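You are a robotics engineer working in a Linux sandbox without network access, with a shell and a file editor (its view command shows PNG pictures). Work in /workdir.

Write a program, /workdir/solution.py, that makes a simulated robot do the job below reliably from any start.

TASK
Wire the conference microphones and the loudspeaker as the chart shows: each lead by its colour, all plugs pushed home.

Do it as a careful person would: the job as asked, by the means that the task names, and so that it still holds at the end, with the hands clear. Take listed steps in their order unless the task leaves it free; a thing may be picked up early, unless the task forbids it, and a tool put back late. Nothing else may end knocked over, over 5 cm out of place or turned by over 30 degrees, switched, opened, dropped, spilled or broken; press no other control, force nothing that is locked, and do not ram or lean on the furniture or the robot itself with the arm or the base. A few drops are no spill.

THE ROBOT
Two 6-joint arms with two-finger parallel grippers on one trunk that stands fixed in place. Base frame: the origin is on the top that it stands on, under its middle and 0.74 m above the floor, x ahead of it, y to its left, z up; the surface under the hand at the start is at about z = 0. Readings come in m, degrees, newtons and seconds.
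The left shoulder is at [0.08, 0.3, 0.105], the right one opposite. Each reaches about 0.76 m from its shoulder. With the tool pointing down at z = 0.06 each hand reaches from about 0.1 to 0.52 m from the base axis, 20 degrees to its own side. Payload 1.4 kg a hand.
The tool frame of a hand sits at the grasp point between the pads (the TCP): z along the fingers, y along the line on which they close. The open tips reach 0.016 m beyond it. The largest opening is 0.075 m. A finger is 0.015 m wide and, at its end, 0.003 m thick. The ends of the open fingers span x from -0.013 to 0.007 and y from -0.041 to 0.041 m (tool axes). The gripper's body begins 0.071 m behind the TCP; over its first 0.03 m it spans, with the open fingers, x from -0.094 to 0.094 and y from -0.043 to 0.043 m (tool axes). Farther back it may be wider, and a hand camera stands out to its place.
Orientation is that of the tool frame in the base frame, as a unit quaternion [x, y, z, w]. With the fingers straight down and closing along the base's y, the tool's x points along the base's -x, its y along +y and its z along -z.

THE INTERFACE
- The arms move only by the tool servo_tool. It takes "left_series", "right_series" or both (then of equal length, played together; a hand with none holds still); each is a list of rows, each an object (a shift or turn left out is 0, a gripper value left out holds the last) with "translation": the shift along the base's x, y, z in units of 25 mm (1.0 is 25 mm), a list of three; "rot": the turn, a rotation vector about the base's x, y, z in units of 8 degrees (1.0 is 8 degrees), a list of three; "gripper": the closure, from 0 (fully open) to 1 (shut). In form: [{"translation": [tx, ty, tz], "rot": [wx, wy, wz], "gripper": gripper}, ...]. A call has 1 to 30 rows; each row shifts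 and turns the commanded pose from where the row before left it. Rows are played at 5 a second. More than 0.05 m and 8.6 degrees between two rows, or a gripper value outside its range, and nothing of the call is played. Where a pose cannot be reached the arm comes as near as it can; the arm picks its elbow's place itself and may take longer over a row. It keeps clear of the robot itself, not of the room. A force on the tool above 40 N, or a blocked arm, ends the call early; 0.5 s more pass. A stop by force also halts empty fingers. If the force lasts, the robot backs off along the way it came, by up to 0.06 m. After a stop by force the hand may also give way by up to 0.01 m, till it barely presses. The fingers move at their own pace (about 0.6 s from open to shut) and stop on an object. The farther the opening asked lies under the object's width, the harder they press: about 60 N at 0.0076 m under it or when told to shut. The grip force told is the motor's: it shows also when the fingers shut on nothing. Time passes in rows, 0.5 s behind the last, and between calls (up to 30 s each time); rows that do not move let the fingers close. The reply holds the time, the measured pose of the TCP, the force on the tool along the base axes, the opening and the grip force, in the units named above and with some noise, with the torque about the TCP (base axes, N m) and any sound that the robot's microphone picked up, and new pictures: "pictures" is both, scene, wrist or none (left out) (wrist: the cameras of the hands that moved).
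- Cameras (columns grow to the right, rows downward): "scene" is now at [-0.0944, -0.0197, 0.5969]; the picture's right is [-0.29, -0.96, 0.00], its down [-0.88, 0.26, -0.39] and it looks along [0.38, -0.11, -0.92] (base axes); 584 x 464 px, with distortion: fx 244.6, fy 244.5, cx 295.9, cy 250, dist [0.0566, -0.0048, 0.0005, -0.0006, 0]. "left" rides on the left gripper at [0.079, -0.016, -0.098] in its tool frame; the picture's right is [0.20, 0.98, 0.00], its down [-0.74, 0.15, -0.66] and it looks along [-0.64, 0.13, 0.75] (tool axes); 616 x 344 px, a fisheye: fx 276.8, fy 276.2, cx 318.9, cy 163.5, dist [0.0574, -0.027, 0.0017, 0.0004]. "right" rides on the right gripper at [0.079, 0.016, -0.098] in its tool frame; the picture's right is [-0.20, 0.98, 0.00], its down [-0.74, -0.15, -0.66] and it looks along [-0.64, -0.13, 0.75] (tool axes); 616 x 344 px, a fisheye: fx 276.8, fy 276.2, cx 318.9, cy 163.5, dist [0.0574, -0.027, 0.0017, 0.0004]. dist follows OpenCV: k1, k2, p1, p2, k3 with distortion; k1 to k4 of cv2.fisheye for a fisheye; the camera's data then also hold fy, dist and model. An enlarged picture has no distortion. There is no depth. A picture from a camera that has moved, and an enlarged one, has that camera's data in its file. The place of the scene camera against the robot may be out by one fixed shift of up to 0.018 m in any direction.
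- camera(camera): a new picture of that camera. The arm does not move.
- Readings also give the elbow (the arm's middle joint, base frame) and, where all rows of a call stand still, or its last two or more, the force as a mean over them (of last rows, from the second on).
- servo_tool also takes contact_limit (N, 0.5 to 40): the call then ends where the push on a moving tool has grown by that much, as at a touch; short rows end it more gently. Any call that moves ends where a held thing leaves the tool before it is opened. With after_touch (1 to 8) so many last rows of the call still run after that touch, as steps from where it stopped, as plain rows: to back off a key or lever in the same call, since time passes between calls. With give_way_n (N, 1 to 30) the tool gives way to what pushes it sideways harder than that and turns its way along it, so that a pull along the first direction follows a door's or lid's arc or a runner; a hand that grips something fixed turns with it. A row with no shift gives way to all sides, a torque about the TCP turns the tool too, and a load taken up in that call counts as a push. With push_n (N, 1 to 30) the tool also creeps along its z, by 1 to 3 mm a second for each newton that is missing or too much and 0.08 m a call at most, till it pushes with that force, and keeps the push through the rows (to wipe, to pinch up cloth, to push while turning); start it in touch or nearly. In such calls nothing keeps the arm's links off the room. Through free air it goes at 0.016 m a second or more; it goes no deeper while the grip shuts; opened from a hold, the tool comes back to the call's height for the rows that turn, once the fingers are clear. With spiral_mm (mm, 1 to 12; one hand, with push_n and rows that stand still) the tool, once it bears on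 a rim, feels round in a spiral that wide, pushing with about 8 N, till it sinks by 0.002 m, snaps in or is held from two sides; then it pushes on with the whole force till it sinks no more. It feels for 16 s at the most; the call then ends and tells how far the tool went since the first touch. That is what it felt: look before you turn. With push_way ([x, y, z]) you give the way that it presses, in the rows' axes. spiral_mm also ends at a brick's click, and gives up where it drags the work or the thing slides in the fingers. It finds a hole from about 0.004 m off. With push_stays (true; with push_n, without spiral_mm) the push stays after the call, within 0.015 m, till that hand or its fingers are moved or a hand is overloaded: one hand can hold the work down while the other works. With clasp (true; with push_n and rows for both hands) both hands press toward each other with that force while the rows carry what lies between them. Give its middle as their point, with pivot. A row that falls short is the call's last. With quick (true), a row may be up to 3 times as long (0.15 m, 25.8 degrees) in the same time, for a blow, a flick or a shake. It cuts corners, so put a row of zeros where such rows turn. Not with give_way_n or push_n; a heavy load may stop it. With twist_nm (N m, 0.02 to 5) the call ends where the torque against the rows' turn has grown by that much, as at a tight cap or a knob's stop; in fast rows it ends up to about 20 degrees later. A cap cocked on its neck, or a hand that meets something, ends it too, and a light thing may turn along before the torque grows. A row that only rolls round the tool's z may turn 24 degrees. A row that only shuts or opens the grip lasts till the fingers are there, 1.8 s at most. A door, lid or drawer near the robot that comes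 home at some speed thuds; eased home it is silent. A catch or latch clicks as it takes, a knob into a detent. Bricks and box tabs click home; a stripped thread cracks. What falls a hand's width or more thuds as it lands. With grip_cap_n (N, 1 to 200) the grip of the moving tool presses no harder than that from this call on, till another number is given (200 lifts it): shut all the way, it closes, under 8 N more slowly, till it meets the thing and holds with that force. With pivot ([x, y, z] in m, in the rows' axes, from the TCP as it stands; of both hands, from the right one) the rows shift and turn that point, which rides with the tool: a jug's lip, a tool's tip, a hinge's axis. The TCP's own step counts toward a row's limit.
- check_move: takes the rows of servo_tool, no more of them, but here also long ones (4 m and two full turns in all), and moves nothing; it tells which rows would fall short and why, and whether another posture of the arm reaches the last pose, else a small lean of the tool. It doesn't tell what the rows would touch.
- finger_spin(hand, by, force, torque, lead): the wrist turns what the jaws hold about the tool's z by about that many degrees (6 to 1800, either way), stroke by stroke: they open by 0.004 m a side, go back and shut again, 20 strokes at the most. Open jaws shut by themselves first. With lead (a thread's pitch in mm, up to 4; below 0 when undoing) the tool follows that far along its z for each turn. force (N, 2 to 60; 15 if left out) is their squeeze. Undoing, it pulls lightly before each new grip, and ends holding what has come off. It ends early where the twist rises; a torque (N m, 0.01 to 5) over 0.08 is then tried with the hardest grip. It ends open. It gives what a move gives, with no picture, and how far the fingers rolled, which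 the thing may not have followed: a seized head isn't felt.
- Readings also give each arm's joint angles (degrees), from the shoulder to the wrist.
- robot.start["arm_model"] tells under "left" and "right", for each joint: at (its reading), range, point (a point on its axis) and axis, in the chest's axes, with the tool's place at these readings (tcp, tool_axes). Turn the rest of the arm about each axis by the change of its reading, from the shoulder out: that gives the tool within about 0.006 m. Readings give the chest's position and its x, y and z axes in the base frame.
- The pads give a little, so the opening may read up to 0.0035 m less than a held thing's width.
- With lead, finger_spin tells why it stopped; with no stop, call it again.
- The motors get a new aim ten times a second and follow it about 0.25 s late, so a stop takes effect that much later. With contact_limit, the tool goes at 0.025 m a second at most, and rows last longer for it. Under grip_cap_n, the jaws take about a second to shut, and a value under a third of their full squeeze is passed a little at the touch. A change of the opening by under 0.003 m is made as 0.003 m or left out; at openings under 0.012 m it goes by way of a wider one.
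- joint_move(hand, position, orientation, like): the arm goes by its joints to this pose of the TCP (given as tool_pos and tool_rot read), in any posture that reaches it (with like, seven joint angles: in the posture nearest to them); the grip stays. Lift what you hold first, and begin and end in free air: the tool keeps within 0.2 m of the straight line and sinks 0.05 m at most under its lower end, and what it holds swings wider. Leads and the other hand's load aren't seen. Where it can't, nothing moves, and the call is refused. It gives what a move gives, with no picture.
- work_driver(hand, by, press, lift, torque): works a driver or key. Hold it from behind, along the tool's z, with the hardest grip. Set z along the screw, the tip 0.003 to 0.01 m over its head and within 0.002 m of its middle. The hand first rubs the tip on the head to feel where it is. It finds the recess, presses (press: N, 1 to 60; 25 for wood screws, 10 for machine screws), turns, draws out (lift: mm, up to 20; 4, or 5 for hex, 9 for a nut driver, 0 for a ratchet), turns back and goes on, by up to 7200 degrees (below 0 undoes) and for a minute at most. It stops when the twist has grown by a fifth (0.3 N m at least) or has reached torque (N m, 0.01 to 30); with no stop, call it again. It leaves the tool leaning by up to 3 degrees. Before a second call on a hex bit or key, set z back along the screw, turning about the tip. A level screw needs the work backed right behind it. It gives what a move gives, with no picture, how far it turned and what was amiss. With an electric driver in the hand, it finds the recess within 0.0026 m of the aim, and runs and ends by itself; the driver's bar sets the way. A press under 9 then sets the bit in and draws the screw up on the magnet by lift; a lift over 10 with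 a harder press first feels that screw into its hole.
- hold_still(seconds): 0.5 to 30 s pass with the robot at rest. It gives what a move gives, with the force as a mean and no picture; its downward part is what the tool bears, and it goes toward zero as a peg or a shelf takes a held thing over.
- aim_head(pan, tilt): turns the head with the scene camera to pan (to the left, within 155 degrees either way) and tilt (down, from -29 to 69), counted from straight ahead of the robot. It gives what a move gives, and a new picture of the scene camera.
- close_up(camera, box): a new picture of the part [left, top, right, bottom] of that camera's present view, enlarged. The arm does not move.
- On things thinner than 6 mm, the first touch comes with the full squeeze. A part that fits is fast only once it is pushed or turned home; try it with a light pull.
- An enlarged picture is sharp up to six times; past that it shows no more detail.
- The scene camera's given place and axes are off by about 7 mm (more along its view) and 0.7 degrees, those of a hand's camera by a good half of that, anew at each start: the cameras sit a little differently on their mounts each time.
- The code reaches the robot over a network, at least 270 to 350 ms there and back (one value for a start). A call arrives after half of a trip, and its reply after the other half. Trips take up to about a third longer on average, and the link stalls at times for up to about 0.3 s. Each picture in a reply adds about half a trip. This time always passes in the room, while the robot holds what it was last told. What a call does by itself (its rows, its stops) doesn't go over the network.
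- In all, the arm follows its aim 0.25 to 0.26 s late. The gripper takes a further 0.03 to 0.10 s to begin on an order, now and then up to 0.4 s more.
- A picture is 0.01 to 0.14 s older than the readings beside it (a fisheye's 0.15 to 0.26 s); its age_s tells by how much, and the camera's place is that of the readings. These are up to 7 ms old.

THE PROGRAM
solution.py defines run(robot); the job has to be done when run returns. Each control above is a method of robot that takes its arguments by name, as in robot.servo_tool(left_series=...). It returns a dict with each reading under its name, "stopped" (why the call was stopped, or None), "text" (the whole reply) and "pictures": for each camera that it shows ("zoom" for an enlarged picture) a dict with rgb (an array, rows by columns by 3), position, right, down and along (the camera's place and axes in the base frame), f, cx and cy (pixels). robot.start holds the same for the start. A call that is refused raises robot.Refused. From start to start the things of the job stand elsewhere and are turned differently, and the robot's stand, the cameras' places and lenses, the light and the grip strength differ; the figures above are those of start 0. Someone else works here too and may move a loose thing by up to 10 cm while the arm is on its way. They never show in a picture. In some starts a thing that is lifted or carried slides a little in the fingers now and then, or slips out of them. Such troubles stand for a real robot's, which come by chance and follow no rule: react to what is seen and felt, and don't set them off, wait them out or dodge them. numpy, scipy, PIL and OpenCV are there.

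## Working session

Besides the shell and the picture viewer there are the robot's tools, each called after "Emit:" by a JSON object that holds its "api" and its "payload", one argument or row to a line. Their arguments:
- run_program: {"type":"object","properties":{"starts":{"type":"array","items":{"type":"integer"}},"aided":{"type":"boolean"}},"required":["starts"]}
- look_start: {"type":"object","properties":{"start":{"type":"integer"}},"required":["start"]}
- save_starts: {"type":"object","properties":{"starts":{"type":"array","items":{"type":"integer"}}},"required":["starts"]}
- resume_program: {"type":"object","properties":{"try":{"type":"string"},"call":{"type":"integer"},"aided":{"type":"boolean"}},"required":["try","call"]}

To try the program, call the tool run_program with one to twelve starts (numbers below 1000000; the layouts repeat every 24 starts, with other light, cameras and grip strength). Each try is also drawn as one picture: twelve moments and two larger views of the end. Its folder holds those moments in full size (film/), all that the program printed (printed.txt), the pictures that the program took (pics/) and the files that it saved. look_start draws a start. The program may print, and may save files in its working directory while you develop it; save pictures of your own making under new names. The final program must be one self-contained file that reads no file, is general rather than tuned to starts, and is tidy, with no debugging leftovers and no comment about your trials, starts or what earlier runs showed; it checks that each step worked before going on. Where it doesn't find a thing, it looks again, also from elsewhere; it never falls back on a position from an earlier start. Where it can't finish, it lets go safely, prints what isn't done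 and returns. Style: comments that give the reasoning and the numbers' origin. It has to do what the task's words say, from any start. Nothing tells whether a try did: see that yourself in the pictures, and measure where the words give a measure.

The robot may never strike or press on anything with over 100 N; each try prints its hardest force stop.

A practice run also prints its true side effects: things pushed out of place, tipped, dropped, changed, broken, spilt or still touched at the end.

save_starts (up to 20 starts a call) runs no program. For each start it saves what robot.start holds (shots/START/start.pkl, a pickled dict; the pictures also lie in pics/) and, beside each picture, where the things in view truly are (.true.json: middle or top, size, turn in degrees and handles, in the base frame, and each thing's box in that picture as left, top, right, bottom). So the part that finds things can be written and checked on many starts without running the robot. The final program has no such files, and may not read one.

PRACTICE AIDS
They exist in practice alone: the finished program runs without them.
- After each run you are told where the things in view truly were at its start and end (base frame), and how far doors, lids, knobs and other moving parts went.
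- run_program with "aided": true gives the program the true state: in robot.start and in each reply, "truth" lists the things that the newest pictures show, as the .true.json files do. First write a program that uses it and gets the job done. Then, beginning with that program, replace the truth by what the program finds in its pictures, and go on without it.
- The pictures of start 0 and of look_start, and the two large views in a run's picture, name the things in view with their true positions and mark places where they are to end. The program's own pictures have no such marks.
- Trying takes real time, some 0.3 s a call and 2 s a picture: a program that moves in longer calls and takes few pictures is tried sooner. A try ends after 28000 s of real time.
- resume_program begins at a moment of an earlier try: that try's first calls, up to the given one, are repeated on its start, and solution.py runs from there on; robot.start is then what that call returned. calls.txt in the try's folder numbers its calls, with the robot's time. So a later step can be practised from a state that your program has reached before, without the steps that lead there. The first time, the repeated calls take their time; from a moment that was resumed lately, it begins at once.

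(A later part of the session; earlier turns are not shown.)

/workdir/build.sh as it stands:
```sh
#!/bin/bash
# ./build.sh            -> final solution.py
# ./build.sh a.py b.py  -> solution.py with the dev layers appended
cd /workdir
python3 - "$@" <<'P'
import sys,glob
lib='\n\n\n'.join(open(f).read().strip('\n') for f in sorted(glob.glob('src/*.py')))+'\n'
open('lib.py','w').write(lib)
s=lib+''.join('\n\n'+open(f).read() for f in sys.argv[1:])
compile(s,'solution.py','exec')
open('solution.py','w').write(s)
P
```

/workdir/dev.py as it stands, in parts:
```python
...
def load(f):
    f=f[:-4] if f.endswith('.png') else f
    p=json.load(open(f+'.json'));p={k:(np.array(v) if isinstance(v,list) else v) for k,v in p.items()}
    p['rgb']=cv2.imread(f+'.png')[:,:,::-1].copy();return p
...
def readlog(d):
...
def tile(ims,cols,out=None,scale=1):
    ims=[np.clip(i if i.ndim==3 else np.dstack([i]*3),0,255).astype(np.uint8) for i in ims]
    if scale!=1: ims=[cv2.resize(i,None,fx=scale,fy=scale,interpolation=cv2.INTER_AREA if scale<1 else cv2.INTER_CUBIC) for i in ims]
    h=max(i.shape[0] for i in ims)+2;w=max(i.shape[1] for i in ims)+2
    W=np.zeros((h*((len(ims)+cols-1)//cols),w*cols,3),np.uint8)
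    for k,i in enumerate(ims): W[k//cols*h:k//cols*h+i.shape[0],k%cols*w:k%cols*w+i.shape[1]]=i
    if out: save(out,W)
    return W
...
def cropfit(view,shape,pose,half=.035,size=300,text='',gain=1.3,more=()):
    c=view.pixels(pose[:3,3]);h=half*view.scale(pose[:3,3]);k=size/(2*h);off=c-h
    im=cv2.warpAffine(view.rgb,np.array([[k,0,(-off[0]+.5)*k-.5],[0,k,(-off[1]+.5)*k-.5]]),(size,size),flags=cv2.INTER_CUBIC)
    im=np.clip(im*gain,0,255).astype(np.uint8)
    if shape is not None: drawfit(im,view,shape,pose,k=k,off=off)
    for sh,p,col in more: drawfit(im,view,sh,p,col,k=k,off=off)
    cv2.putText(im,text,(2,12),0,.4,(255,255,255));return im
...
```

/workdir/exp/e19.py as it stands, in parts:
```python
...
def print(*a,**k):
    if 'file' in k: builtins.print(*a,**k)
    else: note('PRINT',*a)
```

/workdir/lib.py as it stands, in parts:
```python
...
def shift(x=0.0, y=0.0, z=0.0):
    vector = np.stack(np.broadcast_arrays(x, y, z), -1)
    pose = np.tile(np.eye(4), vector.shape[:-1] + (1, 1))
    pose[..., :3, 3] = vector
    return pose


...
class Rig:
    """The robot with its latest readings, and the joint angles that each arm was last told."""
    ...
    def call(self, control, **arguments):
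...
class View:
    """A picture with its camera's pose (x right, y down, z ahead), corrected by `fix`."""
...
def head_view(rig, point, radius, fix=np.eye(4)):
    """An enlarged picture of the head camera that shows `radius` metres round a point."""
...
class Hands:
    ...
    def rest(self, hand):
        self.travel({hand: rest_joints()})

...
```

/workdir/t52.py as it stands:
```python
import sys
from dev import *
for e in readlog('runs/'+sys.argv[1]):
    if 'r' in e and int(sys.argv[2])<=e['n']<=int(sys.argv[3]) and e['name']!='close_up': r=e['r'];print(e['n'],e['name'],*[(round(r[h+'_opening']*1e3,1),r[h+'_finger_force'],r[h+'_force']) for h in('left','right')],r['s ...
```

```bash
cd /workdir && cat t51.py && cat nn.sh && ./nn.sh 041 145:150:420 | head -120
```

```text
# head picture at given calls, cropped between the worker and B
import sys
from dev import *
import lib
ims=[];C={}
for a in sys.argv[3:]:
    s,n=a.split(':');n=int(n);d=f'/workdir/runs/{sys.argv[1]}_start{s}'
    if d not in C: C[d]=[e for e in readlog(d) if e['name']=='close_up' and e['k']['camera']=='scene']
    e=[e for e in C[d] if e['n']<=n][-1];p=load(e['file']);v=lib.View(p)
    h=min(('left','right'),key=lambda h:e['r'][h+'_tool_pos'][2]);P=np.eye(4);P[:3,3]=e['r'][h+'_tool_pos'];P[1,3]+=.08*(1 if h=='right' else -1);P[2,3]=.04
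    ims.append(cropfit(v,None,P,float(sys.argv[2]),330,a))
tile(ims,4,'v/a.png')
for a in "${@:2}"; do IFS=: read s a b <<< "$a"; echo -n "== $s: "; awk -F'[][]' -v a=$a -v b=$b '$2>=a && $2<=b' runs/$1_start$s/notes.txt | grep -v -e ' fit ' -e CHECKP | sed -E 's/ +/ /g; s/^\[[0-9]+\] press ([0-9]+) \[[^]]*\] z /p\1:/; s/ yaw.*//; s/\[ /[/g; s/EXTRA stopped in row [0-9]+ \([a-z ]+\): the//' | cut -c1-60 | tr '\n' ' '; echo; done
== 145: [151] take left nose 10.5 [0.2 -0.7 35.6] lean -90 [151] let_go right t=329 [153] pass_to right body t=333 [166] take right body 14.0 [-0.2 -0.1 9.7] lean 129 [166] let_go left t=362 [170] lay_out right t=371 [178] loose [305 -324 11](64,28,-23) [178] SETBACK far the blue plug cannot be got at [180] lay_out right t=405 [187] loose [277 -165 17](79,27,-17) [187] SETBACK far the blue plug cannot be got at [189] lay_out right t=439 [196] loose [277 -164 14](78,28,-17) [196] SETBACK far the blue plug cannot be got at [198] lay_out right t=473 [205] loose [282 -166 14](78,27,-17) [205] SETBACK far the blue plug cannot be got at [207] lay_out right t=506 [214] loose [291 -270 11](90,-1,36) [214] SETBACK far the blue plug cannot be got at [215] SETBACK the blue plug cannot be got at [216] PRINT Setback with the blue lead: the blue plug cannot [216] lay_down right t=540 [218] let_go right t=552 [226] CONNECT blue t=563 [227] loose [285 -132 7](-48,5,0) [306 -38 7](61,0,1) [227] pick right body cost 9.3 lean 20 t=563 [236] take right body 16.0 [-2.5 1.4 12.6] lean 20 [237] pass_to left nose t=589 [245] take left nose 10.5 [-1.4 -0.9 34.9] lean -90 [245] let_go right t=607 [247] pass_to right body t=612 [258] take right body 14.0 [-1.7 0.3 11. ] lean 129 [258] let_go left t=636 [262] lay_out right t=646 [271] loose [281 -176 24](44,47,38) [271] SETBACK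 far the blue plug cannot be got at [273] lay_out right t=683 [280] loose [270 -164 24](54,44,42) [280] SETBACK far the blue plug cannot be got at [282] lay_out right t=714 [289] loose [323 -421 22](4,43,22) [289] SETBACK far the blue plug cannot be got at [291] lay_out right t=744 [299] loose [272 -149 17](64,39,37) [299] SETBACK far the blue plug cannot be got at [301] lay_out right t=781 [308] loose [266 -139 22](74,39,14) [308] SETBACK far the blue plug cannot be got at [309] SETBACK the blue plug cannot be got at [310] PRINT Setback with the blue lead: the blue plug cannot [310] lay_down right t=813 [313] let_go right t=830 [321] CONNECT blue t=839 [322] loose [368 -243 11](-65,3,33) [331 -125 7](103,4,-3) [322] pick right body cost 10.9 lean 0 t=839 [338] take right body 14.0 [-3.4 0.1 13.5] lean 20 [339] pass_to left nose t=883 [347] take left nose 10.5 [-0.4 2.7 36.1] lean -93 [347] let_go right t=899 [349] pass_to right body t=903 [363] take right body 14.0 [0.6 0.8 10.2] lean 128 [363] let_go left t=930 [367] lay_out right t=939 [376] loose [268 -157 16](74,38,38) [376] SETBACK far the blue plug cannot be got at [378] lay_out right t=976 [385] loose [257 -141 16](81,36,41) [385] SETBACK far the blue plug cannot be got at [387] lay_out right t=1008 [394] loose [255 -146 11](92,34,32) [394] SETBACK far the blue plug cannot be got at [396] lay_out right t=1039 [403] loose [215 -131 14](117,44,-11) [403] SETBACK far the blue plug cannot be got at [405] lay_out right t=1070 [412] loose [221 -147 16](108,40,-48) [412] SETBACK far the blue plug cannot be got at [413] SETBACK the blue plug cannot be got at [414] PRINT Setback with the blue lead: the blue plug cannot [414] lay_down right t=1100 [416] let_go right t=1114 
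```

```bash
cd /workdir && python3 t51.py 041 .14 145:178 145:187 145:271 145:289 145:376 145:403 147:217 164:350
```

```text
(no output)
```

View /workdir/v/a.png

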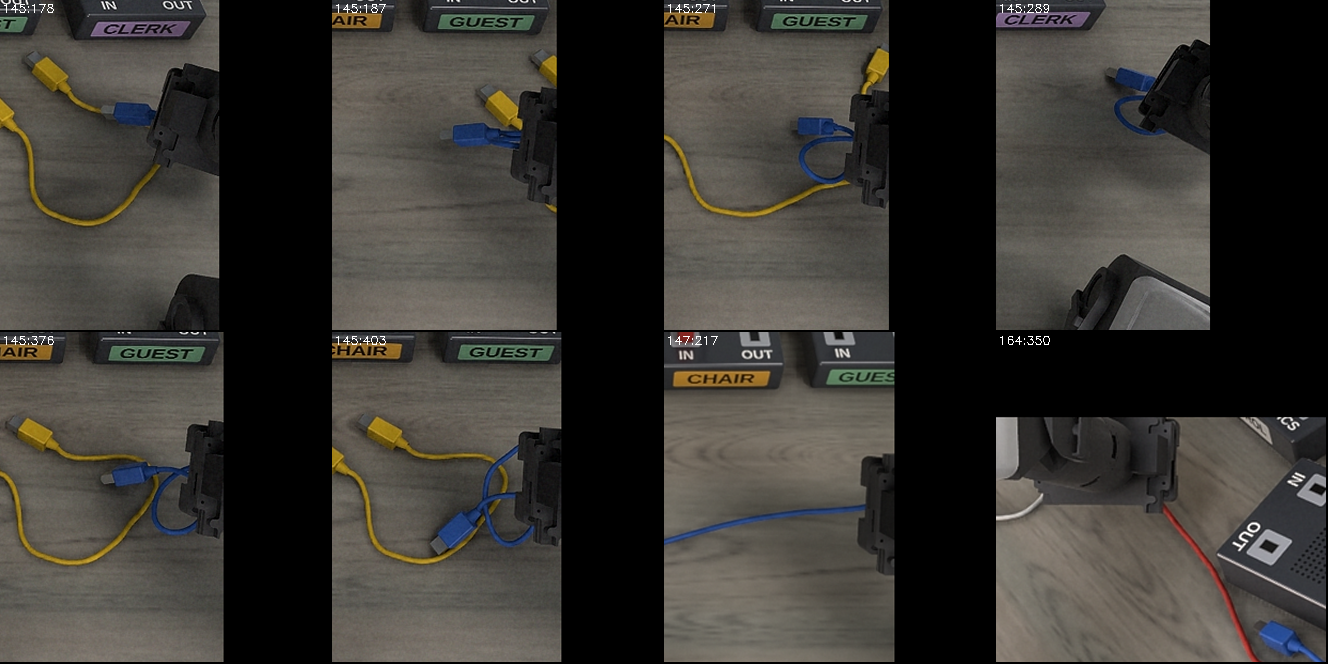

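```bash
cd /workdir && cat ci.py && cat dev.py | head -80 && ls runs/041_start145 | head -30 && ls runs/041_start145 | wc -l
```

```text
# per look in close_in: plug pose in tool frame + tool z + force
import sys,lib,numpy as np;np.set_printoptions(precision=1,suppress=True)
from dev import *
from lib import *
d=glob.glob('/workdir/runs/'+sys.argv[1])[0];a,b=int(sys.argv[2]),int(sys.argv[3])
L=readlog(d);cu=None;last={}
for e in L:
    if not a<=e['n']<=b: continue
    if e['name']=='close_up': cu=e
    if e['name']=='follow':
        h=e['hand'];G=tool_pose(h,e['path'][-1]);T=tool_pose(h,e['q1'])
        print(e['n'],'move miss',(T-G)[:3,3]*1e3,'%.1fdeg'%(gap(T,G)[1]/DEG),'tcp',T[:3,3]*1e3,'pitch %.0f'%(np.arccos(-T[2,2])/DEG))
    if e['name']=='locate' and cu and cu['k']['camera']!='scene':
        h=cu['k']['camera'];T=toolof(cu,h);P=inverse(T)@e['pose']
        print(e['n'],'   fit %.2f'%e['support'],P[:3,3]*1e3,'ax',P[:3,0]*100,'z %.1f'%(e['pose'][2,3]*1e3),'dip %.0f'%(-np.arcsin(e['pose'][2,0])/DEG),'F',cu['r'][h+'_force'])
import json,numpy as np,cv2,glob
def load(f):
    f=f[:-4] if f.endswith('.png') else f
    p=json.load(open(f+'.json'));p={k:(np.array(v) if isinstance(v,list) else v) for k,v in p.items()}
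    p['rgb']=cv2.imread(f+'.png')[:,:,::-1].copy();return p
def proj(p,P):
    d=np.asarray(P)-p['position'];z=d@p['along']
    return np.stack([p['cx']+p['f']*(d@p['right'])/z,p['cy']+p['f']*(d@p['down'])/z],-1)
def rect(p,x0,x1,y0,y1,z,res):
    X,Y=np.meshgrid(np.arange(x1,x0,-res),np.arange(y1,y0,-res),indexing='ij')
    uv=proj(p,np.stack([X,Y,0*X+z],-1)).astype(np.float32)
    return cv2.remap(p['rgb'],uv[...,0],uv[...,1],cv2.INTER_CUBIC)
def save(f,im): cv2.imwrite(f,im[:,:,::-1] if im.ndim==3 else im)
def last(k=1): return sorted(glob.glob('/workdir/runs/*'))[-k]
def plot(series,w=420,h=260,title='',dots=False):
    """series: list of (x,y)"""
    im=np.full((h,w,3),255,np.uint8);X=np.concatenate([np.ravel(s[0]) for s in series]);Y=np.concatenate([np.ravel(s[1]) for s in series])
    x0,x1,y0,y1=X.min(),X.max()+1e-9,Y.min(),Y.max()+1e-9
    C=[(200,0,0),(0,0,220),(0,150,0),(200,130,0),(150,0,150),(0,150,150)]
    for k,(x,y) in enumerate(series):
        P=np.stack([40+(np.array(x)-x0)/(x1-x0)*(w-50),h-20-(np.array(y)-y0)/(y1-y0)*(h-35)],1).astype(np.int32)
        if not dots: cv2.polylines(im,[P],False,C[k%6],1,cv2.LINE_AA)
        for p in P: cv2.circle(im,tuple(map(int,p)),1,C[k%6],-1)
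    for t,p in ((f'{y1:.3g}',(0,20)),(f'{y0:.3g}',(0,h-20)),(f'{x0:.3g}',(35,h-5)),(f'{x1:.3g}',(w-45,h-5)),(title,(w//2-30,12))): cv2.putText(im,t,p,0,.4,(0,0,0))
    return im
import pickle,os
def readlog(d):
    out=[]
    with open(d+'/log.pkl','rb') as f:
        while True:
            try: out.append(pickle.load(f))
            except EOFError: break
    zs=sorted(glob.glob(d+'/pics/*_zoom.png'),key=lambda f:int(os.path.basename(f).split('_')[0]))
    es=[e for e in out if e['name']=='close_up']
    for e,z in zip(es,zs[len(zs)-len(es):] if len(zs)>=len(es) else zs): e['file']=z
    return out
def toolof(e,h):
    from scipy.spatial.transform import Rotation
    T=np.eye(4);T[:3,3]=e['r'][h+'_tool_pos'];T[:3,:3]=Rotation.from_quat(e['r'][h+'_tool_rot']).as_matrix();return T
def tile(ims,cols,out=None,scale=1):
    ims=[np.clip(i if i.ndim==3 else np.dstack([i]*3),0,255).astype(np.uint8) for i in ims]
    if scale!=1: ims=[cv2.resize(i,None,fx=scale,fy=scale,interpolation=cv2.INTER_AREA if scale<1 else cv2.INTER_CUBIC) for i in ims]
    h=max(i.shape[0] for i in ims)+2;w=max(i.shape[1] for i in ims)+2
    W=np.zeros((h*((len(ims)+cols-1)//cols),w*cols,3),np.uint8)
    for k,i in enumerate(ims): W[k//cols*h:k//cols*h+i.shape[0],k%cols*w:k%cols*w+i.shape[1]]=i
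    if out: save(out,W)
    return W
np.set_printoptions(precision=1,suppress=True,linewidth=200)
def drawfit(im,view,shape,pose,col=(0,255,0),k=1,off=(0,0)):
    import lib
    P,n,_=shape.outline(view,pose)
    for p in (view.pixels(lib.place(pose,P))-off+.5)*k-.5:
        x,y=int(round(p[0])),int(round(p[1]))
        if 0<=x<im.shape[1] and 0<=y<im.shape[0]: im[y,x]=col
def cropfit(view,shape,pose,half=.035,size=300,text='',gain=1.3,more=()):
    c=view.pixels(pose[:3,3]);h=half*view.scale(pose[:3,3]);k=size/(2*h);off=c-h
    im=cv2.warpAffine(view.rgb,np.array([[k,0,(-off[0]+.5)*k-.5],[0,k,(-off[1]+.5)*k-.5]]),(size,size),flags=cv2.INTER_CUBIC)
    im=np.clip(im*gain,0,255).astype(np.uint8)
    if shape is not None: drawfit(im,view,shape,pose,k=k,off=off)
    for sh,p,col in more: drawfit(im,view,sh,p,col,k=k,off=off)
    cv2.putText(im,text,(2,12),0,.4,(255,255,255));return im
def locates(run):
    import lib
    d='/workdir/runs/'+run[:-1] if run.endswith('/') else glob.glob('/workdir/runs/'+run+'*')[0];f=None;out=[]
    for e in readlog(d):
        if e['name']=='close_up': f=e
        if e['name']=='locate' and 'file' in f:
            e['file']=f['file'];e['camera']=f['k']['camera'];e['call']=f;e['run']=d;out.append(e)
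    return out
def viewof(e):
    import lib
    p=load(e['file']);return lib.View(p,e['cam']@np.linalg.inv(lib.View(p).pose))
def shapeof(e):
    import lib
    return lib.Plug(e['shape']) if e['shape'].islower() else lib.make_units()[e['shape']]
U6=np.repeat([1e-3,np.pi/180],3)
calls.txt
ck107.pkl
ck127.pkl
ck226.pkl
ck28.pkl
ck321.pkl
ck424.pkl
ck534.pkl
ck551.pkl
ck629.pkl
ck660.pkl
ck684.pkl
ck79.pkl
end_685.jpg
f
film
film.png
fit_031_1.jpg
fit_031_2.jpg
fit_033_3.jpg
fit_035_4.jpg
fit_040_5.jpg
fit_040_6.jpg
fit_040_7.jpg
fit_042_8.jpg
fit_044_9.jpg
fit_050_10.jpg
fit_052_11.jpg
fit_054_12.jpg
fit_056_13.jpg
248
```

```bash
cd /workdir && cat > t60.py <<'EOF'
# close_up picture at/before given call: t60.py RUN size start:call[:cam[:x,y,half]]
import sys
from dev import *
import lib
ims=[];C={};size=int(sys.argv[2])
for a in sys.argv[3:]:
    s,n,*rest=a.split(':');n=int(n);d=f'/workdir/runs/{sys.argv[1]}_start{s}'
    if d not in C: C[d]=[e for e in readlog(d) if e['name']=='close_up' and 'file' in e]
    cam=rest[0] if rest else ''
    e=[e for e in C[d] if e['n']<=n and e['k']['camera'].startswith(cam)][-1];p=load(e['file']);v=lib.View(p)
    if len(rest)>1:
        x,y,h=map(float,rest[1].split(','));P=lib.shift(x/1e3,y/1e3,.02)
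        ims.append(cropfit(v,None,P,h/1e3,size,f"{s}:{e['n']}"))
    else:
        im=cv2.resize(v.rgb,None,fx=size/v.rgb.shape[1],fy=size/v.rgb.shape[1],interpolation=cv2.INTER_AREA)
        im=np.clip(im*1.3,0,255).astype(np.uint8);cv2.putText(im,f"{s}:{e['n']} {e['k']['camera']}",(2,12),0,.4,(255,255,255));ims.append(im)
tile(ims,max(1,1340//size),'v/a.png')
EOF
python3 t60.py 041 330 145:128:s:300,-80,160 145:227:s:290,-80,160 145:322:s:330,-180,160 145:425:s:300,-180,160 145:145 145:156 145:162 145:170
```

```text
(no output)
```

View /workdir/v/a.png

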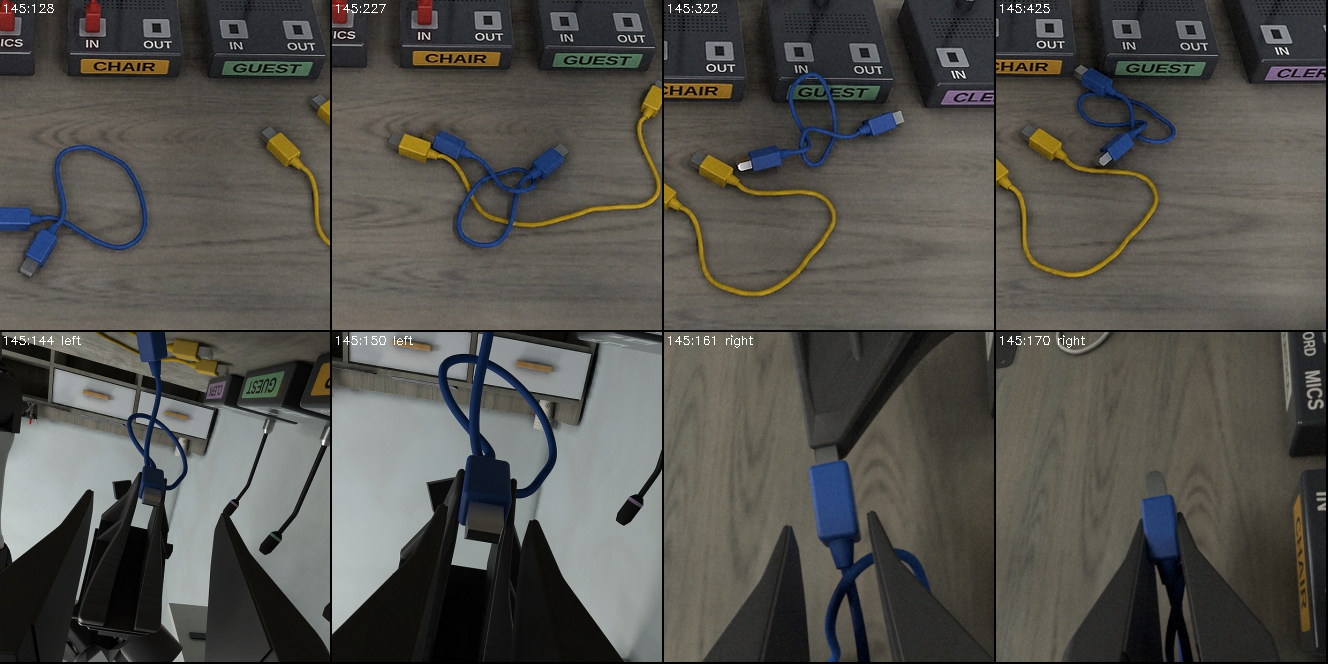

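```bash
cd /workdir && ./nn.sh 041 164:215:310; sed -n 275,292p runs/041_start164/calls.txt | cut -c1-200; python3 t52.py 041_start164 278 290
```

```text
== 164: [231] take right nose 10.6 [-24. -0.6 25.3] lean -150 [232] travel_together 23 rows [233] run t=527 [234] tip [-49.3 31.8 31.6] axis [-3.4 -2. ] [237] tip [7.6 3.3 7.5] axis [4. 0.3] [239] tip [6. -0.8 2.4] axis [4.2 0.2] [241] tip [7.5 -0.8 0. ] axis [9.3 -0.1] [243] tip [-0.4 -0.3 -0.9] axis [-1.1 0.1] [245] tip [0.2 -0.3 -3.3] axis [-1.3 -0.3] [247] EXTRA None {'heard': 'snap'} p20:68.4 [248] HOME ('GUEST', 'IN') t=563 [248] let_go left t=563 [251] pass_to left body t=571 [262] take left body 14.3 [0.8 -1.6 10.4] lean 128 [262] let_go right t=602 [266] run t=616 [269] tip [-46. 31.4 34.5] axis [-2.3 -2.5] [272] tip [11.8 1.8 8. ] axis [13.2 -0.1] [274] tip [5.1 1. 6.8] axis [4.2 0.4] [276] tip [2. 0.3 -5.9] axis [7.9 0.1] p20:71.6 p20:69.6 [280] EXTRA None {'heard': 'snap'} p20:65.8 [281] HOME ('CHAIR', 'OUT') t=650 [281] let_go left t=650 [284] EXTRA None {'heard': 'pop'} [288] REVIEW GUEST 60 mm 15 deg set() [289] CONNECT red t=658 [290] loose [484 292 7](-40,1,0) [435 239 7](-40,2,0) [290] pick left body cost 5.6 lean 20 t=658 [297] take left body 16.1 [-1.8 -2. 14. ] lean 20 [298] pass_to right nose t=681 [306]  force on the tool passed its limit at 45 N (the readi [306] RETRY meet stopped in row 11 (right hand): the force o [306] let_go right t=708 
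275 639.8 s servo_tool
276 640.1 s close_up
277 643.7 s servo_tool
278 645.4 s servo_tool
279 647.0 s servo_tool
280 648.7 s servo_tool
281 650.3 s servo_tool
282 651.8 s servo_tool
283 654.5 s servo_tool
284 658.4 s servo_tool
285 658.8 s close_up
286 659.5 s close_up
287 660.1 s close_up
288 662.5 s close_up
289 664.4 s close_up
290 665.1 s close_up
291 670.1 s servo_tool
292 670.5 s close_up
278 servo_tool (14.3, 39.6, [3.7, -1.5, 17.7]) (33.6, 0.1, [0.2, 0.5, 0.5]) None None
279 servo_tool (14.3, 39.6, [3.3, -2.2, 16.1]) (33.6, 0.1, [0.0, 0.7, 0.8]) None None
280 servo_tool (14.3, 39.4, [4.0, -3.3, 16.2]) (33.6, 0.1, [-1.3, 0.3, 0.0]) None snap
281 servo_tool (14.3, 39.3, [-0.2, 1.3, -0.5]) (33.6, 0.1, [0.7, -0.7, -0.7]) None None
282 servo_tool (34.2, 0.0, [0.3, -0.1, 0.0]) (33.6, 0.1, [0.3, 0.6, -0.5]) None None
283 servo_tool (34.0, 0.1, [4.4, -4.0, -1.9]) (33.6, 0.1, [-0.7, -0.1, 0.1]) None None
284 servo_tool (34.2, 0.1, [-1.0, 3.1, -2.1]) (33.6, 0.0, [-0.8, -0.1, 0.0]) None pop
```

```bash
cd /workdir && cat src/87_plugging.py && cat src/20_rig.py && cat exp/e25.py
```

```text
# ------------------------------------------------------------------------------------------------
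# Plugging in
# ------------------------------------------------------------------------------------------------

# The tip comes down a little behind the hole, leaning so that its front corner is lowest, and is
# then drawn toward the robot till it drops in.  (Pushed the other way, the leaning hand would wedge
# it against the plate.)  The nose's chamfer takes care of some 2.5 mm to either side.
TOUCH_DOWN = 6.5
# For each try: from how far aside the tip comes (mm), how far aside it feels (mm) and how far the
# plug leans (degrees).  The camera shows a plug's lean in the fingers only to within 6 degrees.
SWEEPS = ((45, 0, 9), (30, 0, 5), (-30, 1.5, 13), (0, -1.5, 9))


class Plugging:
    """One plug's way into a socket.  Places are those of its tip in the socket's frame, in mm."""

    def __init__(self, hands, hand, key):
        self.hands, self.rig, self.plug = hands, hands.rig, hands.plug
        self.hand, self.key = hand, key
        self.unit = replace(hands.bench.units[key[0]])  # as this hand sees it, with its arm's errors
        self.seat = plan_seat(hands.bench, hand, self.plug, key, hands.held[hand])
        self.home = (PLUG_FACE - self.plug.tip) / MM
        far_end = ARM_BASE[OTHER[hand]] if hands.anchor is None else hands.anchor
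        self.side = -np.sign(place(inverse(hands.bench.socket(key)), far_end)[Y])  # free of cable
        self.snaps = self.rig.snaps  # those that had been heard before

    def tool_for(self, x, y, z, tilt=0):
        return (self.unit.socket(self.key[1]) @ shift(x * MM, y * MM, z * MM) @ turn(Y, tilt * DEG)
                @ shift(z=-self.home * MM) @ self.seat @ inverse(self.hands.held[self.hand]))

    def point(self):
        return place(self.hands.held[self.hand], [self.plug.tip, 0, 0])

    def tip(self):
        frame = inverse(self.unit.socket(self.key[1])) @ self.rig.tool(self.hand)
        return place(frame, self.point()) / MM

    def tilt(self):
        pose = inverse(self.unit.pose) @ self.rig.tool(self.hand) @ self.hands.held[self.hand]
        return -np.arcsin(pose[X, X]) / DEG

    def look(self, first=False):
        """Where the tip is, from one picture that shows both the plug and the unit."""
        rig, hand, unit = self.rig, self.hand, self.unit
        view = hand_view(rig, hand, 0.45, 0.15)
        self.hands.check_hold(hand, view)
        pose = rig.tool(hand) @ self.hands.held[hand]
        covers = rig.finger_solids(hand) + [place(pose, self.plug.body), place(pose, self.plug.nose)]
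        guesses = (guesses_round(view, unit.pose, range(-36, 37, 12), (0, -5, 5)) if first
                   else guesses_round(view, unit.pose, (0, -7, 7)))
        fit = locate(view, unit, guesses, (20, 20, 20, 4, 4, 4), 0.04 if first else 0.015, covers)
        if fit.support < 0.45:
            raise Setback(f"the {hand} camera does not show {unit.name}")
        unit.pose = fit.pose
        return self.tip()

    def stroke(self, *stops):
        """Move through stops: (row, x, y, z, tilt, newtons toward the back, newtons upward)."""
        rows, *columns = np.array(stops).T
        x, y, z, tilt, *forces = (np.interp(np.arange(rows[-1]) + 1, rows, each) for each in columns)
        with suppress(Setback):  # the next look shows how far it got
            self.rig.stroke(self.hand, self.tool_for(x, y, z, tilt), self.point(),
                            np.transpose(forces) @ self.unit.pose[:3, [X, Z]].T)

    def press(self, force, tilt):
        with suppress(Setback):  # a blocked arm merely stops pressing
            self.rig.press(self.hand, self.point(), force, self.tool_for(0, 0, 0, tilt))

    def aim(self, aside, tilt):
        """Hover over the socket.  Coming from `aside` wipes a cable that lies there off it."""
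        with suppress(Setback):
            self.rig.glide(self.hand, self.tool_for(-4, aside, 15), 0.008)
        self.rig.glide(self.hand, self.tool_for(TOUCH_DOWN, 0, 10, tilt), 0.008)
        for _ in range(5):
            if np.all(np.abs(self.look() - (TOUCH_DOWN, 0, 6)) < (2.5, 1.5, 6)):
                break
            self.rig.glide(self.hand, self.tool_for(TOUCH_DOWN, 0, 5, tilt), 0.008)

    def feel(self, y, tilt):
        """Feel for the hole along a line."""
        x, _, z = self.tip()
        self.stroke((0, x, y, z, tilt, 0, 0), (4, TOUCH_DOWN, y, -1, tilt, 0, 0),
                    (7, TOUCH_DOWN, y, -2, tilt, 0.5, -3))
        x, aside, z = self.look()
        # Metal on the plate has a friction of nearly 1, so the pull is stronger than the push.
        for pull, push in ((3.5, 3), (5, 1.5)):
            if not self.is_in() and x > -1:
                self.stroke((0, x, aside, -1, tilt, 0, -push), (6, 0, y, -2, tilt, 2 - pull, -push),
                            (16, -7, y, -3, tilt, -pull, -push), (24, -3, y, -5, -tilt / 5, -1, -5))
                x, aside, z = self.look()

    def is_in(self):
        return self.tip()[Z] < -2

    def push_home(self):
        """Straighten the plug, and rock it while pushing: it jams when it is 3 degrees off.

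        Push fits take up to 24 N, and the joints' friction swallows up to 8.
        """
        x, y, z = self.tip()
        self.stroke((0, x, y, z, self.tilt(), 0, -5), (8, x, y, min(z, self.home + 4), 0, 0, -8))
        for force, tilt in itertools.product((20, 25, 32), (0, -2, -4, -2, 0, 2, 4, 2)):
            if self.rig.snaps == self.snaps:
                self.press(force, tilt)

    def is_home(self):
        """A plug that has not been heard to snap is pulled: it comes out again unless it is home."""
        self.rig.relax(self.hand)
        if self.rig.snaps > self.snaps:
            return True
        self.withdraw()
        return self.look()[Z] < self.home + 2

    def withdraw(self):
        """Pull straight out, more gently than would lift the unit."""
        x, y, z = self.tip()
        self.stroke((0, x, y, z, self.tilt(), 0, 2), (10, x, y, max(z, 0), 0, 0, 2),
                    (14, x, y, 12, 0, 0, 0))
        self.rig.relax(self.hand)

    def let_go(self):
        self.hands.let_go(self.hand, self.unit.pose[:3, :3] @ RETREAT)

    def lookout(self):
        """The tool pose from which the hand first looks at the unit."""
        return self.tool_for(-50, 30 * self.side, 42)

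    def run(self):
        """Put the plug in, push it home and let go of it."""
        hands = self.hands
        hands.move(self.hand, self.lookout())
        self.look(first=True)
        for aside, y, lean in SWEEPS:
            # A hand that leans by more than 53 degrees has its camera level with the unit's top.
            spare = 53 - np.arccos(hands.held[self.hand][Z, X]) / DEG
            tilt = 0 if self.plug.is_round else -min(lean, spare)
            if not self.is_in():
                self.aim(aside * self.side, tilt / 2)
                with suppress(Setback):
                    self.feel(y, tilt)
            if self.is_in():
                self.push_home()
            if self.is_home():
                hands.bench.plugged[self.key] = self.plug.colour
                return self.let_go()
        if self.is_in():  # carrying it off would drag the unit along
            self.let_go()
        raise Setback(f"the {self.plug.colour} plug does not snap into {' '.join(self.key)}")
# ------------------------------------------------------------------------------------------------
# Driving the arms
# ------------------------------------------------------------------------------------------------

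FULL_OPENING = 0.075
ROW_SHIFT, ROW_TURN = 0.025, 8 * DEG  # the units of servo_tool's rows
LONGEST_ROW = (0.048, 8.4 * DEG)
# Measured on the arms: a sliding joint trails its command by this much, through friction ...
JOINT_LAG = np.array([0.45, 1.35, 1.05, 1.05, 1.25, 0.75]) * DEG
# ... and a blocked one presses with this many N m for each radian that the command lies ahead.
JOINT_STIFFNESS = np.array([80, 80, 80, 10, 10, 10])


class Rig:
    """The robot with its latest readings, and the joint angles that each arm was last told."""

    def __init__(self, robot):
        self.robot = robot
        self.reading = robot.start
        self.cameras = dict(robot.start["pictures"])
        self.told = {hand: self.joints(hand) for hand in HANDS}
        self.snaps = 0  # how many have been heard
        self.lag = dict.fromkeys(HANDS, JOINT_LAG)
        self.load = {hand: NO_LOAD for hand in HANDS}  # balls in the tool frame
        self.mount = {hand: inverse(self.tool(hand)) @ View(self.cameras[hand]).pose
                      for hand in HANDS}  # the hand cameras' poses in their tool frames

    def call(self, control, **arguments):
        try:
            reply = getattr(self.robot, control)(**arguments)
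        except self.robot.Refused as refusal:
            raise Setback(f"{control} was refused: {refusal}") from refusal
        if "left_tool_pos" in reply:
            self.reading = reply
        self.cameras.update(reply["pictures"])
        self.snaps += any(sound in str(reply.get("heard")) for sound in ("snap", "click"))
        return reply

    def tool(self, hand):
        pose = shift(*self.reading[hand + "_tool_pos"])
        pose[:3, :3] = Rotation.from_quat(self.reading[hand + "_tool_rot"]).as_matrix()
        return pose

    def joints(self, hand):
        """Worked out from the tool's pose, which is read more finely than the angles are."""
        return joints_for(hand, self.tool(hand))

    def opening(self, hand):
        return self.reading[hand + "_opening"]

    def grips(self, hand):
        """Whether the jaws squeeze something other than each other."""
        return self.reading[hand + "_finger_force"] > 15 and self.opening(hand) > 2 * MM

    def touches(self, hand):
        """In free air, the joints' friction shows as up to some 8 N."""
        return length(self.reading[hand + "_force"]) > 10

    def balls(self, hand, q=None):
        """An arm's bulk with what it holds, as it stands or at other joint angles."""
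        q = self.joints(hand) if q is None else q
        return arm_balls(hand, q, self.opening(hand), self.load[hand])

    def finger_solids(self, hand, tool=None):
        tool = self.tool(hand) if tool is None else tool
        return [place(tool, finger) for finger in fingers(FINGER_CORNERS, self.opening(hand))]

    def rows(self, hand, commands):
        """servo_tool's rows for joint angles: one for each, or more where it would be too long."""
        poses = [tool_pose(hand, self.told[hand])]
        for q in np.clip(commands, JOINT_LOW, JOINT_HIGH):
            for count in itertools.count(2):
                steps = tool_pose(hand, np.linspace(self.told[hand], q, count))
                if np.all(np.array([gap(a, b) for a, b in zip(steps, steps[1:])]) < LONGEST_ROW):
                    break
            poses += list(steps[1:])
            self.told[hand] = q
        return [{"translation": ((b - a)[:3, 3] / ROW_SHIFT).tolist(),
                 "rot": (to_vector(b @ inverse(a))[3:] / ROW_TURN).tolist()}
                for a, b in zip(poses, poses[1:])]

    def play(self, commands, opening=None):
        """Send joint angles (by hand).  An arm that is cut short is then aimed at where it stands."""
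        series = {hand + "_series": self.rows(hand, each) for hand, each in commands.items()}
        count = max(map(len, series.values()))
        for rows in series.values():
            rows += [{"translation": [0, 0, 0]}] * (count - len(rows))
            if opening is not None:
                rows[0]["gripper"] = 1 - opening / FULL_OPENING
        for first in range(0, count, 30):
            reply = self.call("servo_tool", **{name: rows[first:first + 30]
                                               for name, rows in series.items()})
            trouble = reply["stopped"] or " ".join(name for name in reply if "out of reach" in name)
            if trouble:
                self.told.update((hand, self.joints(hand)) for hand in commands)
                raise Setback(trouble)

    def ways(self, hand, path):
        """Which way (-1, 0, 1) each joint turns in each step of a path."""
        steps = np.diff(np.vstack([self.joints(hand), path]), axis=0)
        return np.where(np.abs(steps) > 0.01 * DEG, np.sign(steps), 0)

    def follow(self, paths, opening=None):
        """Move through free air along paths of joint angles (by hand), a row for each step.

        Each joint's command leads by its lag.  At the end the lead is taken back: the joint stays
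        where friction holds it, without creeping on.  What is then still missing corrects the lag,
        and the record of what the arm was told, which drifts as the rows add up.
        """
        ways = {hand: self.ways(hand, path) for hand, path in paths.items()}
        leading = {hand: paths[hand] + ways[hand] * self.lag[hand] for hand in paths}
        self.play({hand: [*q, q[-1], q[-1], paths[hand][-1]] for hand, q in leading.items()}, opening)
        for hand, path in paths.items():
            missing = (path[-1] - self.joints(hand)) * (not self.touches(hand))
            self.told[hand] = self.told[hand] - 0.4 * np.clip(missing, -2 * DEG, 2 * DEG)
            lag = self.lag[hand] + 0.4 * ways[hand][-1] * np.clip(missing, -0.3 * DEG, 0.3 * DEG)
            self.lag[hand] = np.clip(lag, 0.4 * JOINT_LAG, 1.6 * JOINT_LAG)

    def visit(self, hand, stops, pace=0.03, opening=None):
        """Go from one set of joint angles to the next, without regard to the room."""
        legs = zip([self.joints(hand), *stops], stops)
        self.follow({hand: np.vstack([joint_line(*leg, pace) for leg in legs])}, opening)

    def glide(self, hand, goal, pace=0.012, opening=None):
        """Take the tool straight to a pose, by `pace` metres a row at most."""
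        start = self.tool(hand)
        vector = to_vector(inverse(start) @ tool_pose(hand, nearest_joints(hand, goal)))
        count = int(max(length(vector[:3]) / pace, length(vector[3:]) / (5 * DEG))) + 1
        tools = np.array([start @ from_vector(vector * (k + 1) / count) for k in range(count)])
        self.follow({hand: np.clip(joints_for(hand, tools), JOINT_LOW, JOINT_HIGH)}, opening)

    def grip(self, hand, opening):
        """Open or shut the fingers; gives the opening that they come to."""
        self.play({hand: [self.told[hand]] * 2}, opening)
        return self.opening(hand)

    def stroke(self, hand, tools, point, forces):
        """Move through tool poses, a row for each, while a point on the tool presses with forces."""
        path = joints_for(hand, tools)
        commands = path + self.ways(hand, path) * self.lag[hand]
        commands += [force_lead(hand, q, point, force) for q, force in zip(path, forces)]
        self.play({hand: [*commands, commands[-1], commands[-1]]})

    def press(self, hand, point, force, like):
        """Press down with a point on the tool, and turn about it till the tool stands `like` a pose.

        The robot takes an arm for blocked once a joint is 14 degrees behind its command, as the
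        wrist of a leaning hand soon is.  Pushing a little along the lean takes load off the wrist.
        """
        q, tool = self.joints(hand), self.tool(hand)
        goal = joints_for(hand, shift(*place(tool, point) - place(like, point)) @ like)
        along = np.outer(np.linspace(0, 0.7, 36), tool[:3, Z] * [1, 1, 0])
        options = (goal + self.ways(hand, goal) * self.lag[hand]
                   + force_lead(hand, goal, point, force * (along - UP)))
        strain = np.abs(options - (q + goal) / 2).max(1)
        command = options[np.maximum(strain, 12.5 * DEG).argmin()]
        self.play({hand: [*np.linspace(self.told[hand], command, 4)[1:], command]})

    def relax(self, hand):
        self.play({hand: np.linspace(self.told[hand], self.joints(hand), 3)[1:]})


def force_lead(hand, q, point, force):
    """How far the joints' commands must lie ahead for a point (tool frame) to exert a force."""
    return force @ jacobian(hand, q, place(tool_pose(hand, q), point))[:3] / JOINT_STIFFNESS


def tool_distance(q, other):
    """How far apart the tool is in two postures of one arm; the two arms are alike."""
    return length((tool_pose("left", q) - tool_pose("left", other))[..., :3, 3])


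def joint_line(start, goal, pace, pace_angle=7 * DEG):
    """Even steps from some joint angles (of one arm or of both) to others, without the first."""
    probe = np.linspace(start, goal, 9)
    distance = tool_distance(probe[1:], probe[:-1]).sum(0).max()
    count = int(max(distance / pace, np.abs(goal - start).max() / pace_angle)) + 1
    return np.linspace(start, goal, count + 1)[1:]
import pickle
def run(robot):
    L=[]
    with open('/workdir/runs/037_start120/log.pkl','rb') as f:
        while True:
            try: L.append(pickle.load(f))
            except EOFError: break
    out=open('notes.txt','w')
    for e in L:
        if 'r' in e and 224<=e['n']<=257 and e['name']=='servo_tool':
            r=robot.servo_tool(**e['k'],pictures='scene')
            T=r.get('truth');T=T if isinstance(T,list) else sum(T.values(),[]) if all(isinstance(v,list) for v in T.values()) else T
            if e['n']==224: print(str(T)[:1500],file=out)
            try: print(e['n'],r.get('heard'),r['right_tool_pos'],[(t['name'],t.get('middle') or t.get('top'),t.get('turn')) for t in T if 'blue' in t['name'].lower() or 'chair' in t['name'].lower()],file=out)
            except Exception as x: print(e['n'],repr(x),file=out)
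            pickle.dump(T,open('T%d.pkl'%e['n'],'wb'))
    out.close()
```

```bash
cd /workdir && cat exp/e24.py; cat > exp/e26.py <<'EOF'
import pickle
def run(robot):
    L=[]
    with open('/workdir/runs/041_start164/log.pkl','rb') as f:
        while True:
            try: L.append(pickle.load(f))
            except EOFError: break
    rig=Rig.__new__(Rig);rig.robot=robot;rig.reading=robot.start;rig.snaps=0;rig.cameras={}
    rig.call('camera',camera='scene')
    def shot():
        head_view(rig,np.array([.36,-.08,.08]),.2,np.eye(4))
    shot()
    for e in L:
        if 'r' in e and 282<=e['n']<=284 and e['name']=='servo_tool':
            rows=e['k']['left_series']
            for i in range(0,len(rows),5):
                r=robot.servo_tool(left_series=rows[i:i+5],pictures='wrist');print(e['n'],i,r['left_tool_pos'],r.get('heard'));shot()
EOF
./build.sh exp/e26.py
```

```text
import pickle
RUN,N,M='037_start128',67,73
def run(robot):
    np.set_printoptions(precision=1,suppress=True,linewidth=200)
    L={}
    with open('/workdir/runs/%s/log.pkl'%RUN,'rb') as f:
        while True:
            e=pickle.load(f)
            if 'told' in e: L[e['n']]=e
            if e['n']>M: break
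    e=L[N];w='left' if 'left_series' in L[M]['k'] else 'right';h=OTHER[w];s=1 if h=='right' else -1
    rig=Rig.__new__(Rig);rig.robot=robot;rig.reading=e['r'];rig.told=e['told'];rig.cameras={};rig.snaps=0;rig.lag=dict.fromkeys(HANDS,JOINT_LAG)
    q=rest_joints(s*40*DEG,.3,.3,40*DEG);q[5]=0
    rig.visit(h,[rest_joints(s*62*DEG,.22,.25,45*DEG)],opening=.075)
    ims=[]
    def shot(): ims.append(np.array(robot.camera(camera=h)['pictures'][h]['rgb'])[:,140:480])
    shot()
    for n in range(N+1,M+1):
        e=L[n]
        if e['name']=='servo_tool':
            R=e['k'][w+'_series']
            for k in range(0,len(R),10):
                robot.servo_tool(**{w+'_series':R[k:k+10]});shot()
        elif e['name']=='hold_still': robot.hold_still(seconds=2);shot()
    while len(ims)%5: ims.append(0*ims[0])
    cv2.imwrite('side.png',np.vstack([np.hstack(ims[k:k+5]) for k in range(0,len(ims),5)])[:,:,::-1])
```

Emit:
{"api": "resume_program", "payload": {
  "try": "041_start164",
  "call": 281
}}

```text
start 164: the program ran to its end; ended at 667 s after 14 calls; force stops 0; side effects: none; picture: runs/042_start164/film.png
truly, at the start (base frame, m): white lead middle [0.465, 0.451, 0.003]; white plug middle [0.546, 0.396, 0.008], turned -145.0 degrees; white plug middle [0.487, 0.356, 0.008], turned -145.0 degrees; red lead middle [0.387, 0.332, 0.003]; red plug middle [0.477, 0.298, 0.008], turned -132.0 degrees; red plug middle [0.429, 0.245, 0.008], turned -132.0 degrees; blue lead middle [0.243, 0.266, 0.003]; blue plug middle [0.31, 0.196, 0.008], turned -158.0 degrees; blue plug middle [0.243, 0.169, 0.008], turned -158.0 degrees; yellow lead middle [0.192, 0.103, 0.003]; yellow plug middle [0.281, 0.06, 0.008], turned -139.0 degrees; yellow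 plug middle [0.227, 0.013, 0.008], turned -139.0 degrees; clerk microphone middle [0.272, -0.184, 0.115], turned -134.0 degrees; control unit middle [0.561, 0.189, 0.021], turned -135.0 degrees; chair microphone middle [0.433, 0.062, 0.115], turned -135.0 degrees; guest microphone middle [0.327, -0.045, 0.115], turned -135.0 degrees
truly, at the end (base frame, m): white lead middle [0.465, 0.451, 0.003]; white plug middle [0.546, 0.396, 0.008], turned -145.0 degrees; white plug middle [0.487, 0.356, 0.008], turned -145.0 degrees; red lead middle [0.386, 0.333, 0.003]; red plug middle [0.477, 0.298, 0.008], turned -132.0 degrees; red plug middle [0.428, 0.248, 0.01], turned -131.0 degrees; blue lead middle [0.269, 0.256, 0.153]; blue plug middle [0.259, 0.159, 0.063], turned 159.0 degrees; blue plug middle [0.301, 0.287, 0.066], turned 73.0 degrees; yellow lead middle [0.258, -0.033, 0.108]; yellow plug middle [0.233, 0.092, 0.055], turned 158.0 degrees; yellow plug middle [0.275, -0.139, 0.055], turned 135.0 degrees; chair microphone middle [0.325, 0.247, 0.117], turned 163.0 degrees; clerk microphone middle [0.272, -0.184, 0.115], turned -134.0 degrees; guest microphone middle [0.273, 0.113, 0.115], turned -112.0 degrees; control unit middle [0.561, 0.189, 0.021], turned -135.0 degrees
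282 0 [0.387, 0.0554, 0.0717] None
283 0 [0.3445, 0.1058, 0.0942] None
283 5 [0.3352, 0.1144, 0.0968] None
284 0 [0.357, 0.177, 0.1666] None
284 5 [0.3083, 0.2793, 0.3148] None
284 10 [0.2755, 0.304, 0.3322] None
```

```bash
cd /workdir && python3 -c "
from dev import *
fs=sorted(glob.glob('runs/042_start164/pics/*.png'));print(fs)
z=[f for f in fs if 'zoom' in f][-7:];l=[f for f in fs if 'left' in f][-6:]
ims=[cv2.resize(cv2.imread(f)[:,:,::-1],(330,260),interpolation=cv2.INTER_AREA)*1.3 for f in z]+[cv2.resize(cv2.imread(f)[:,90:527,::-1],(330,260))*1.3 for f in l[:5]]
tile(ims,4,'v/a.png')"
```

```text
['runs/042_start164/pics/328_scene.png', 'runs/042_start164/pics/329_zoom.png', 'runs/042_start164/pics/330_left.png', 'runs/042_start164/pics/331_zoom.png', 'runs/042_start164/pics/332_left.png', 'runs/042_start164/pics/333_zoom.png', 'runs/042_start164/pics/334_left.png', 'runs/042_start164/pics/335_zoom.png', 'runs/042_start164/pics/336_left.png', 'runs/042_start164/pics/337_zoom.png', 'runs/042_start164/pics/338_left.png', 'runs/042_start164/pics/339_zoom.png', 'runs/042_start164/pics/340_left.png', 'runs/042_start164/pics/341_zoom.png']
```

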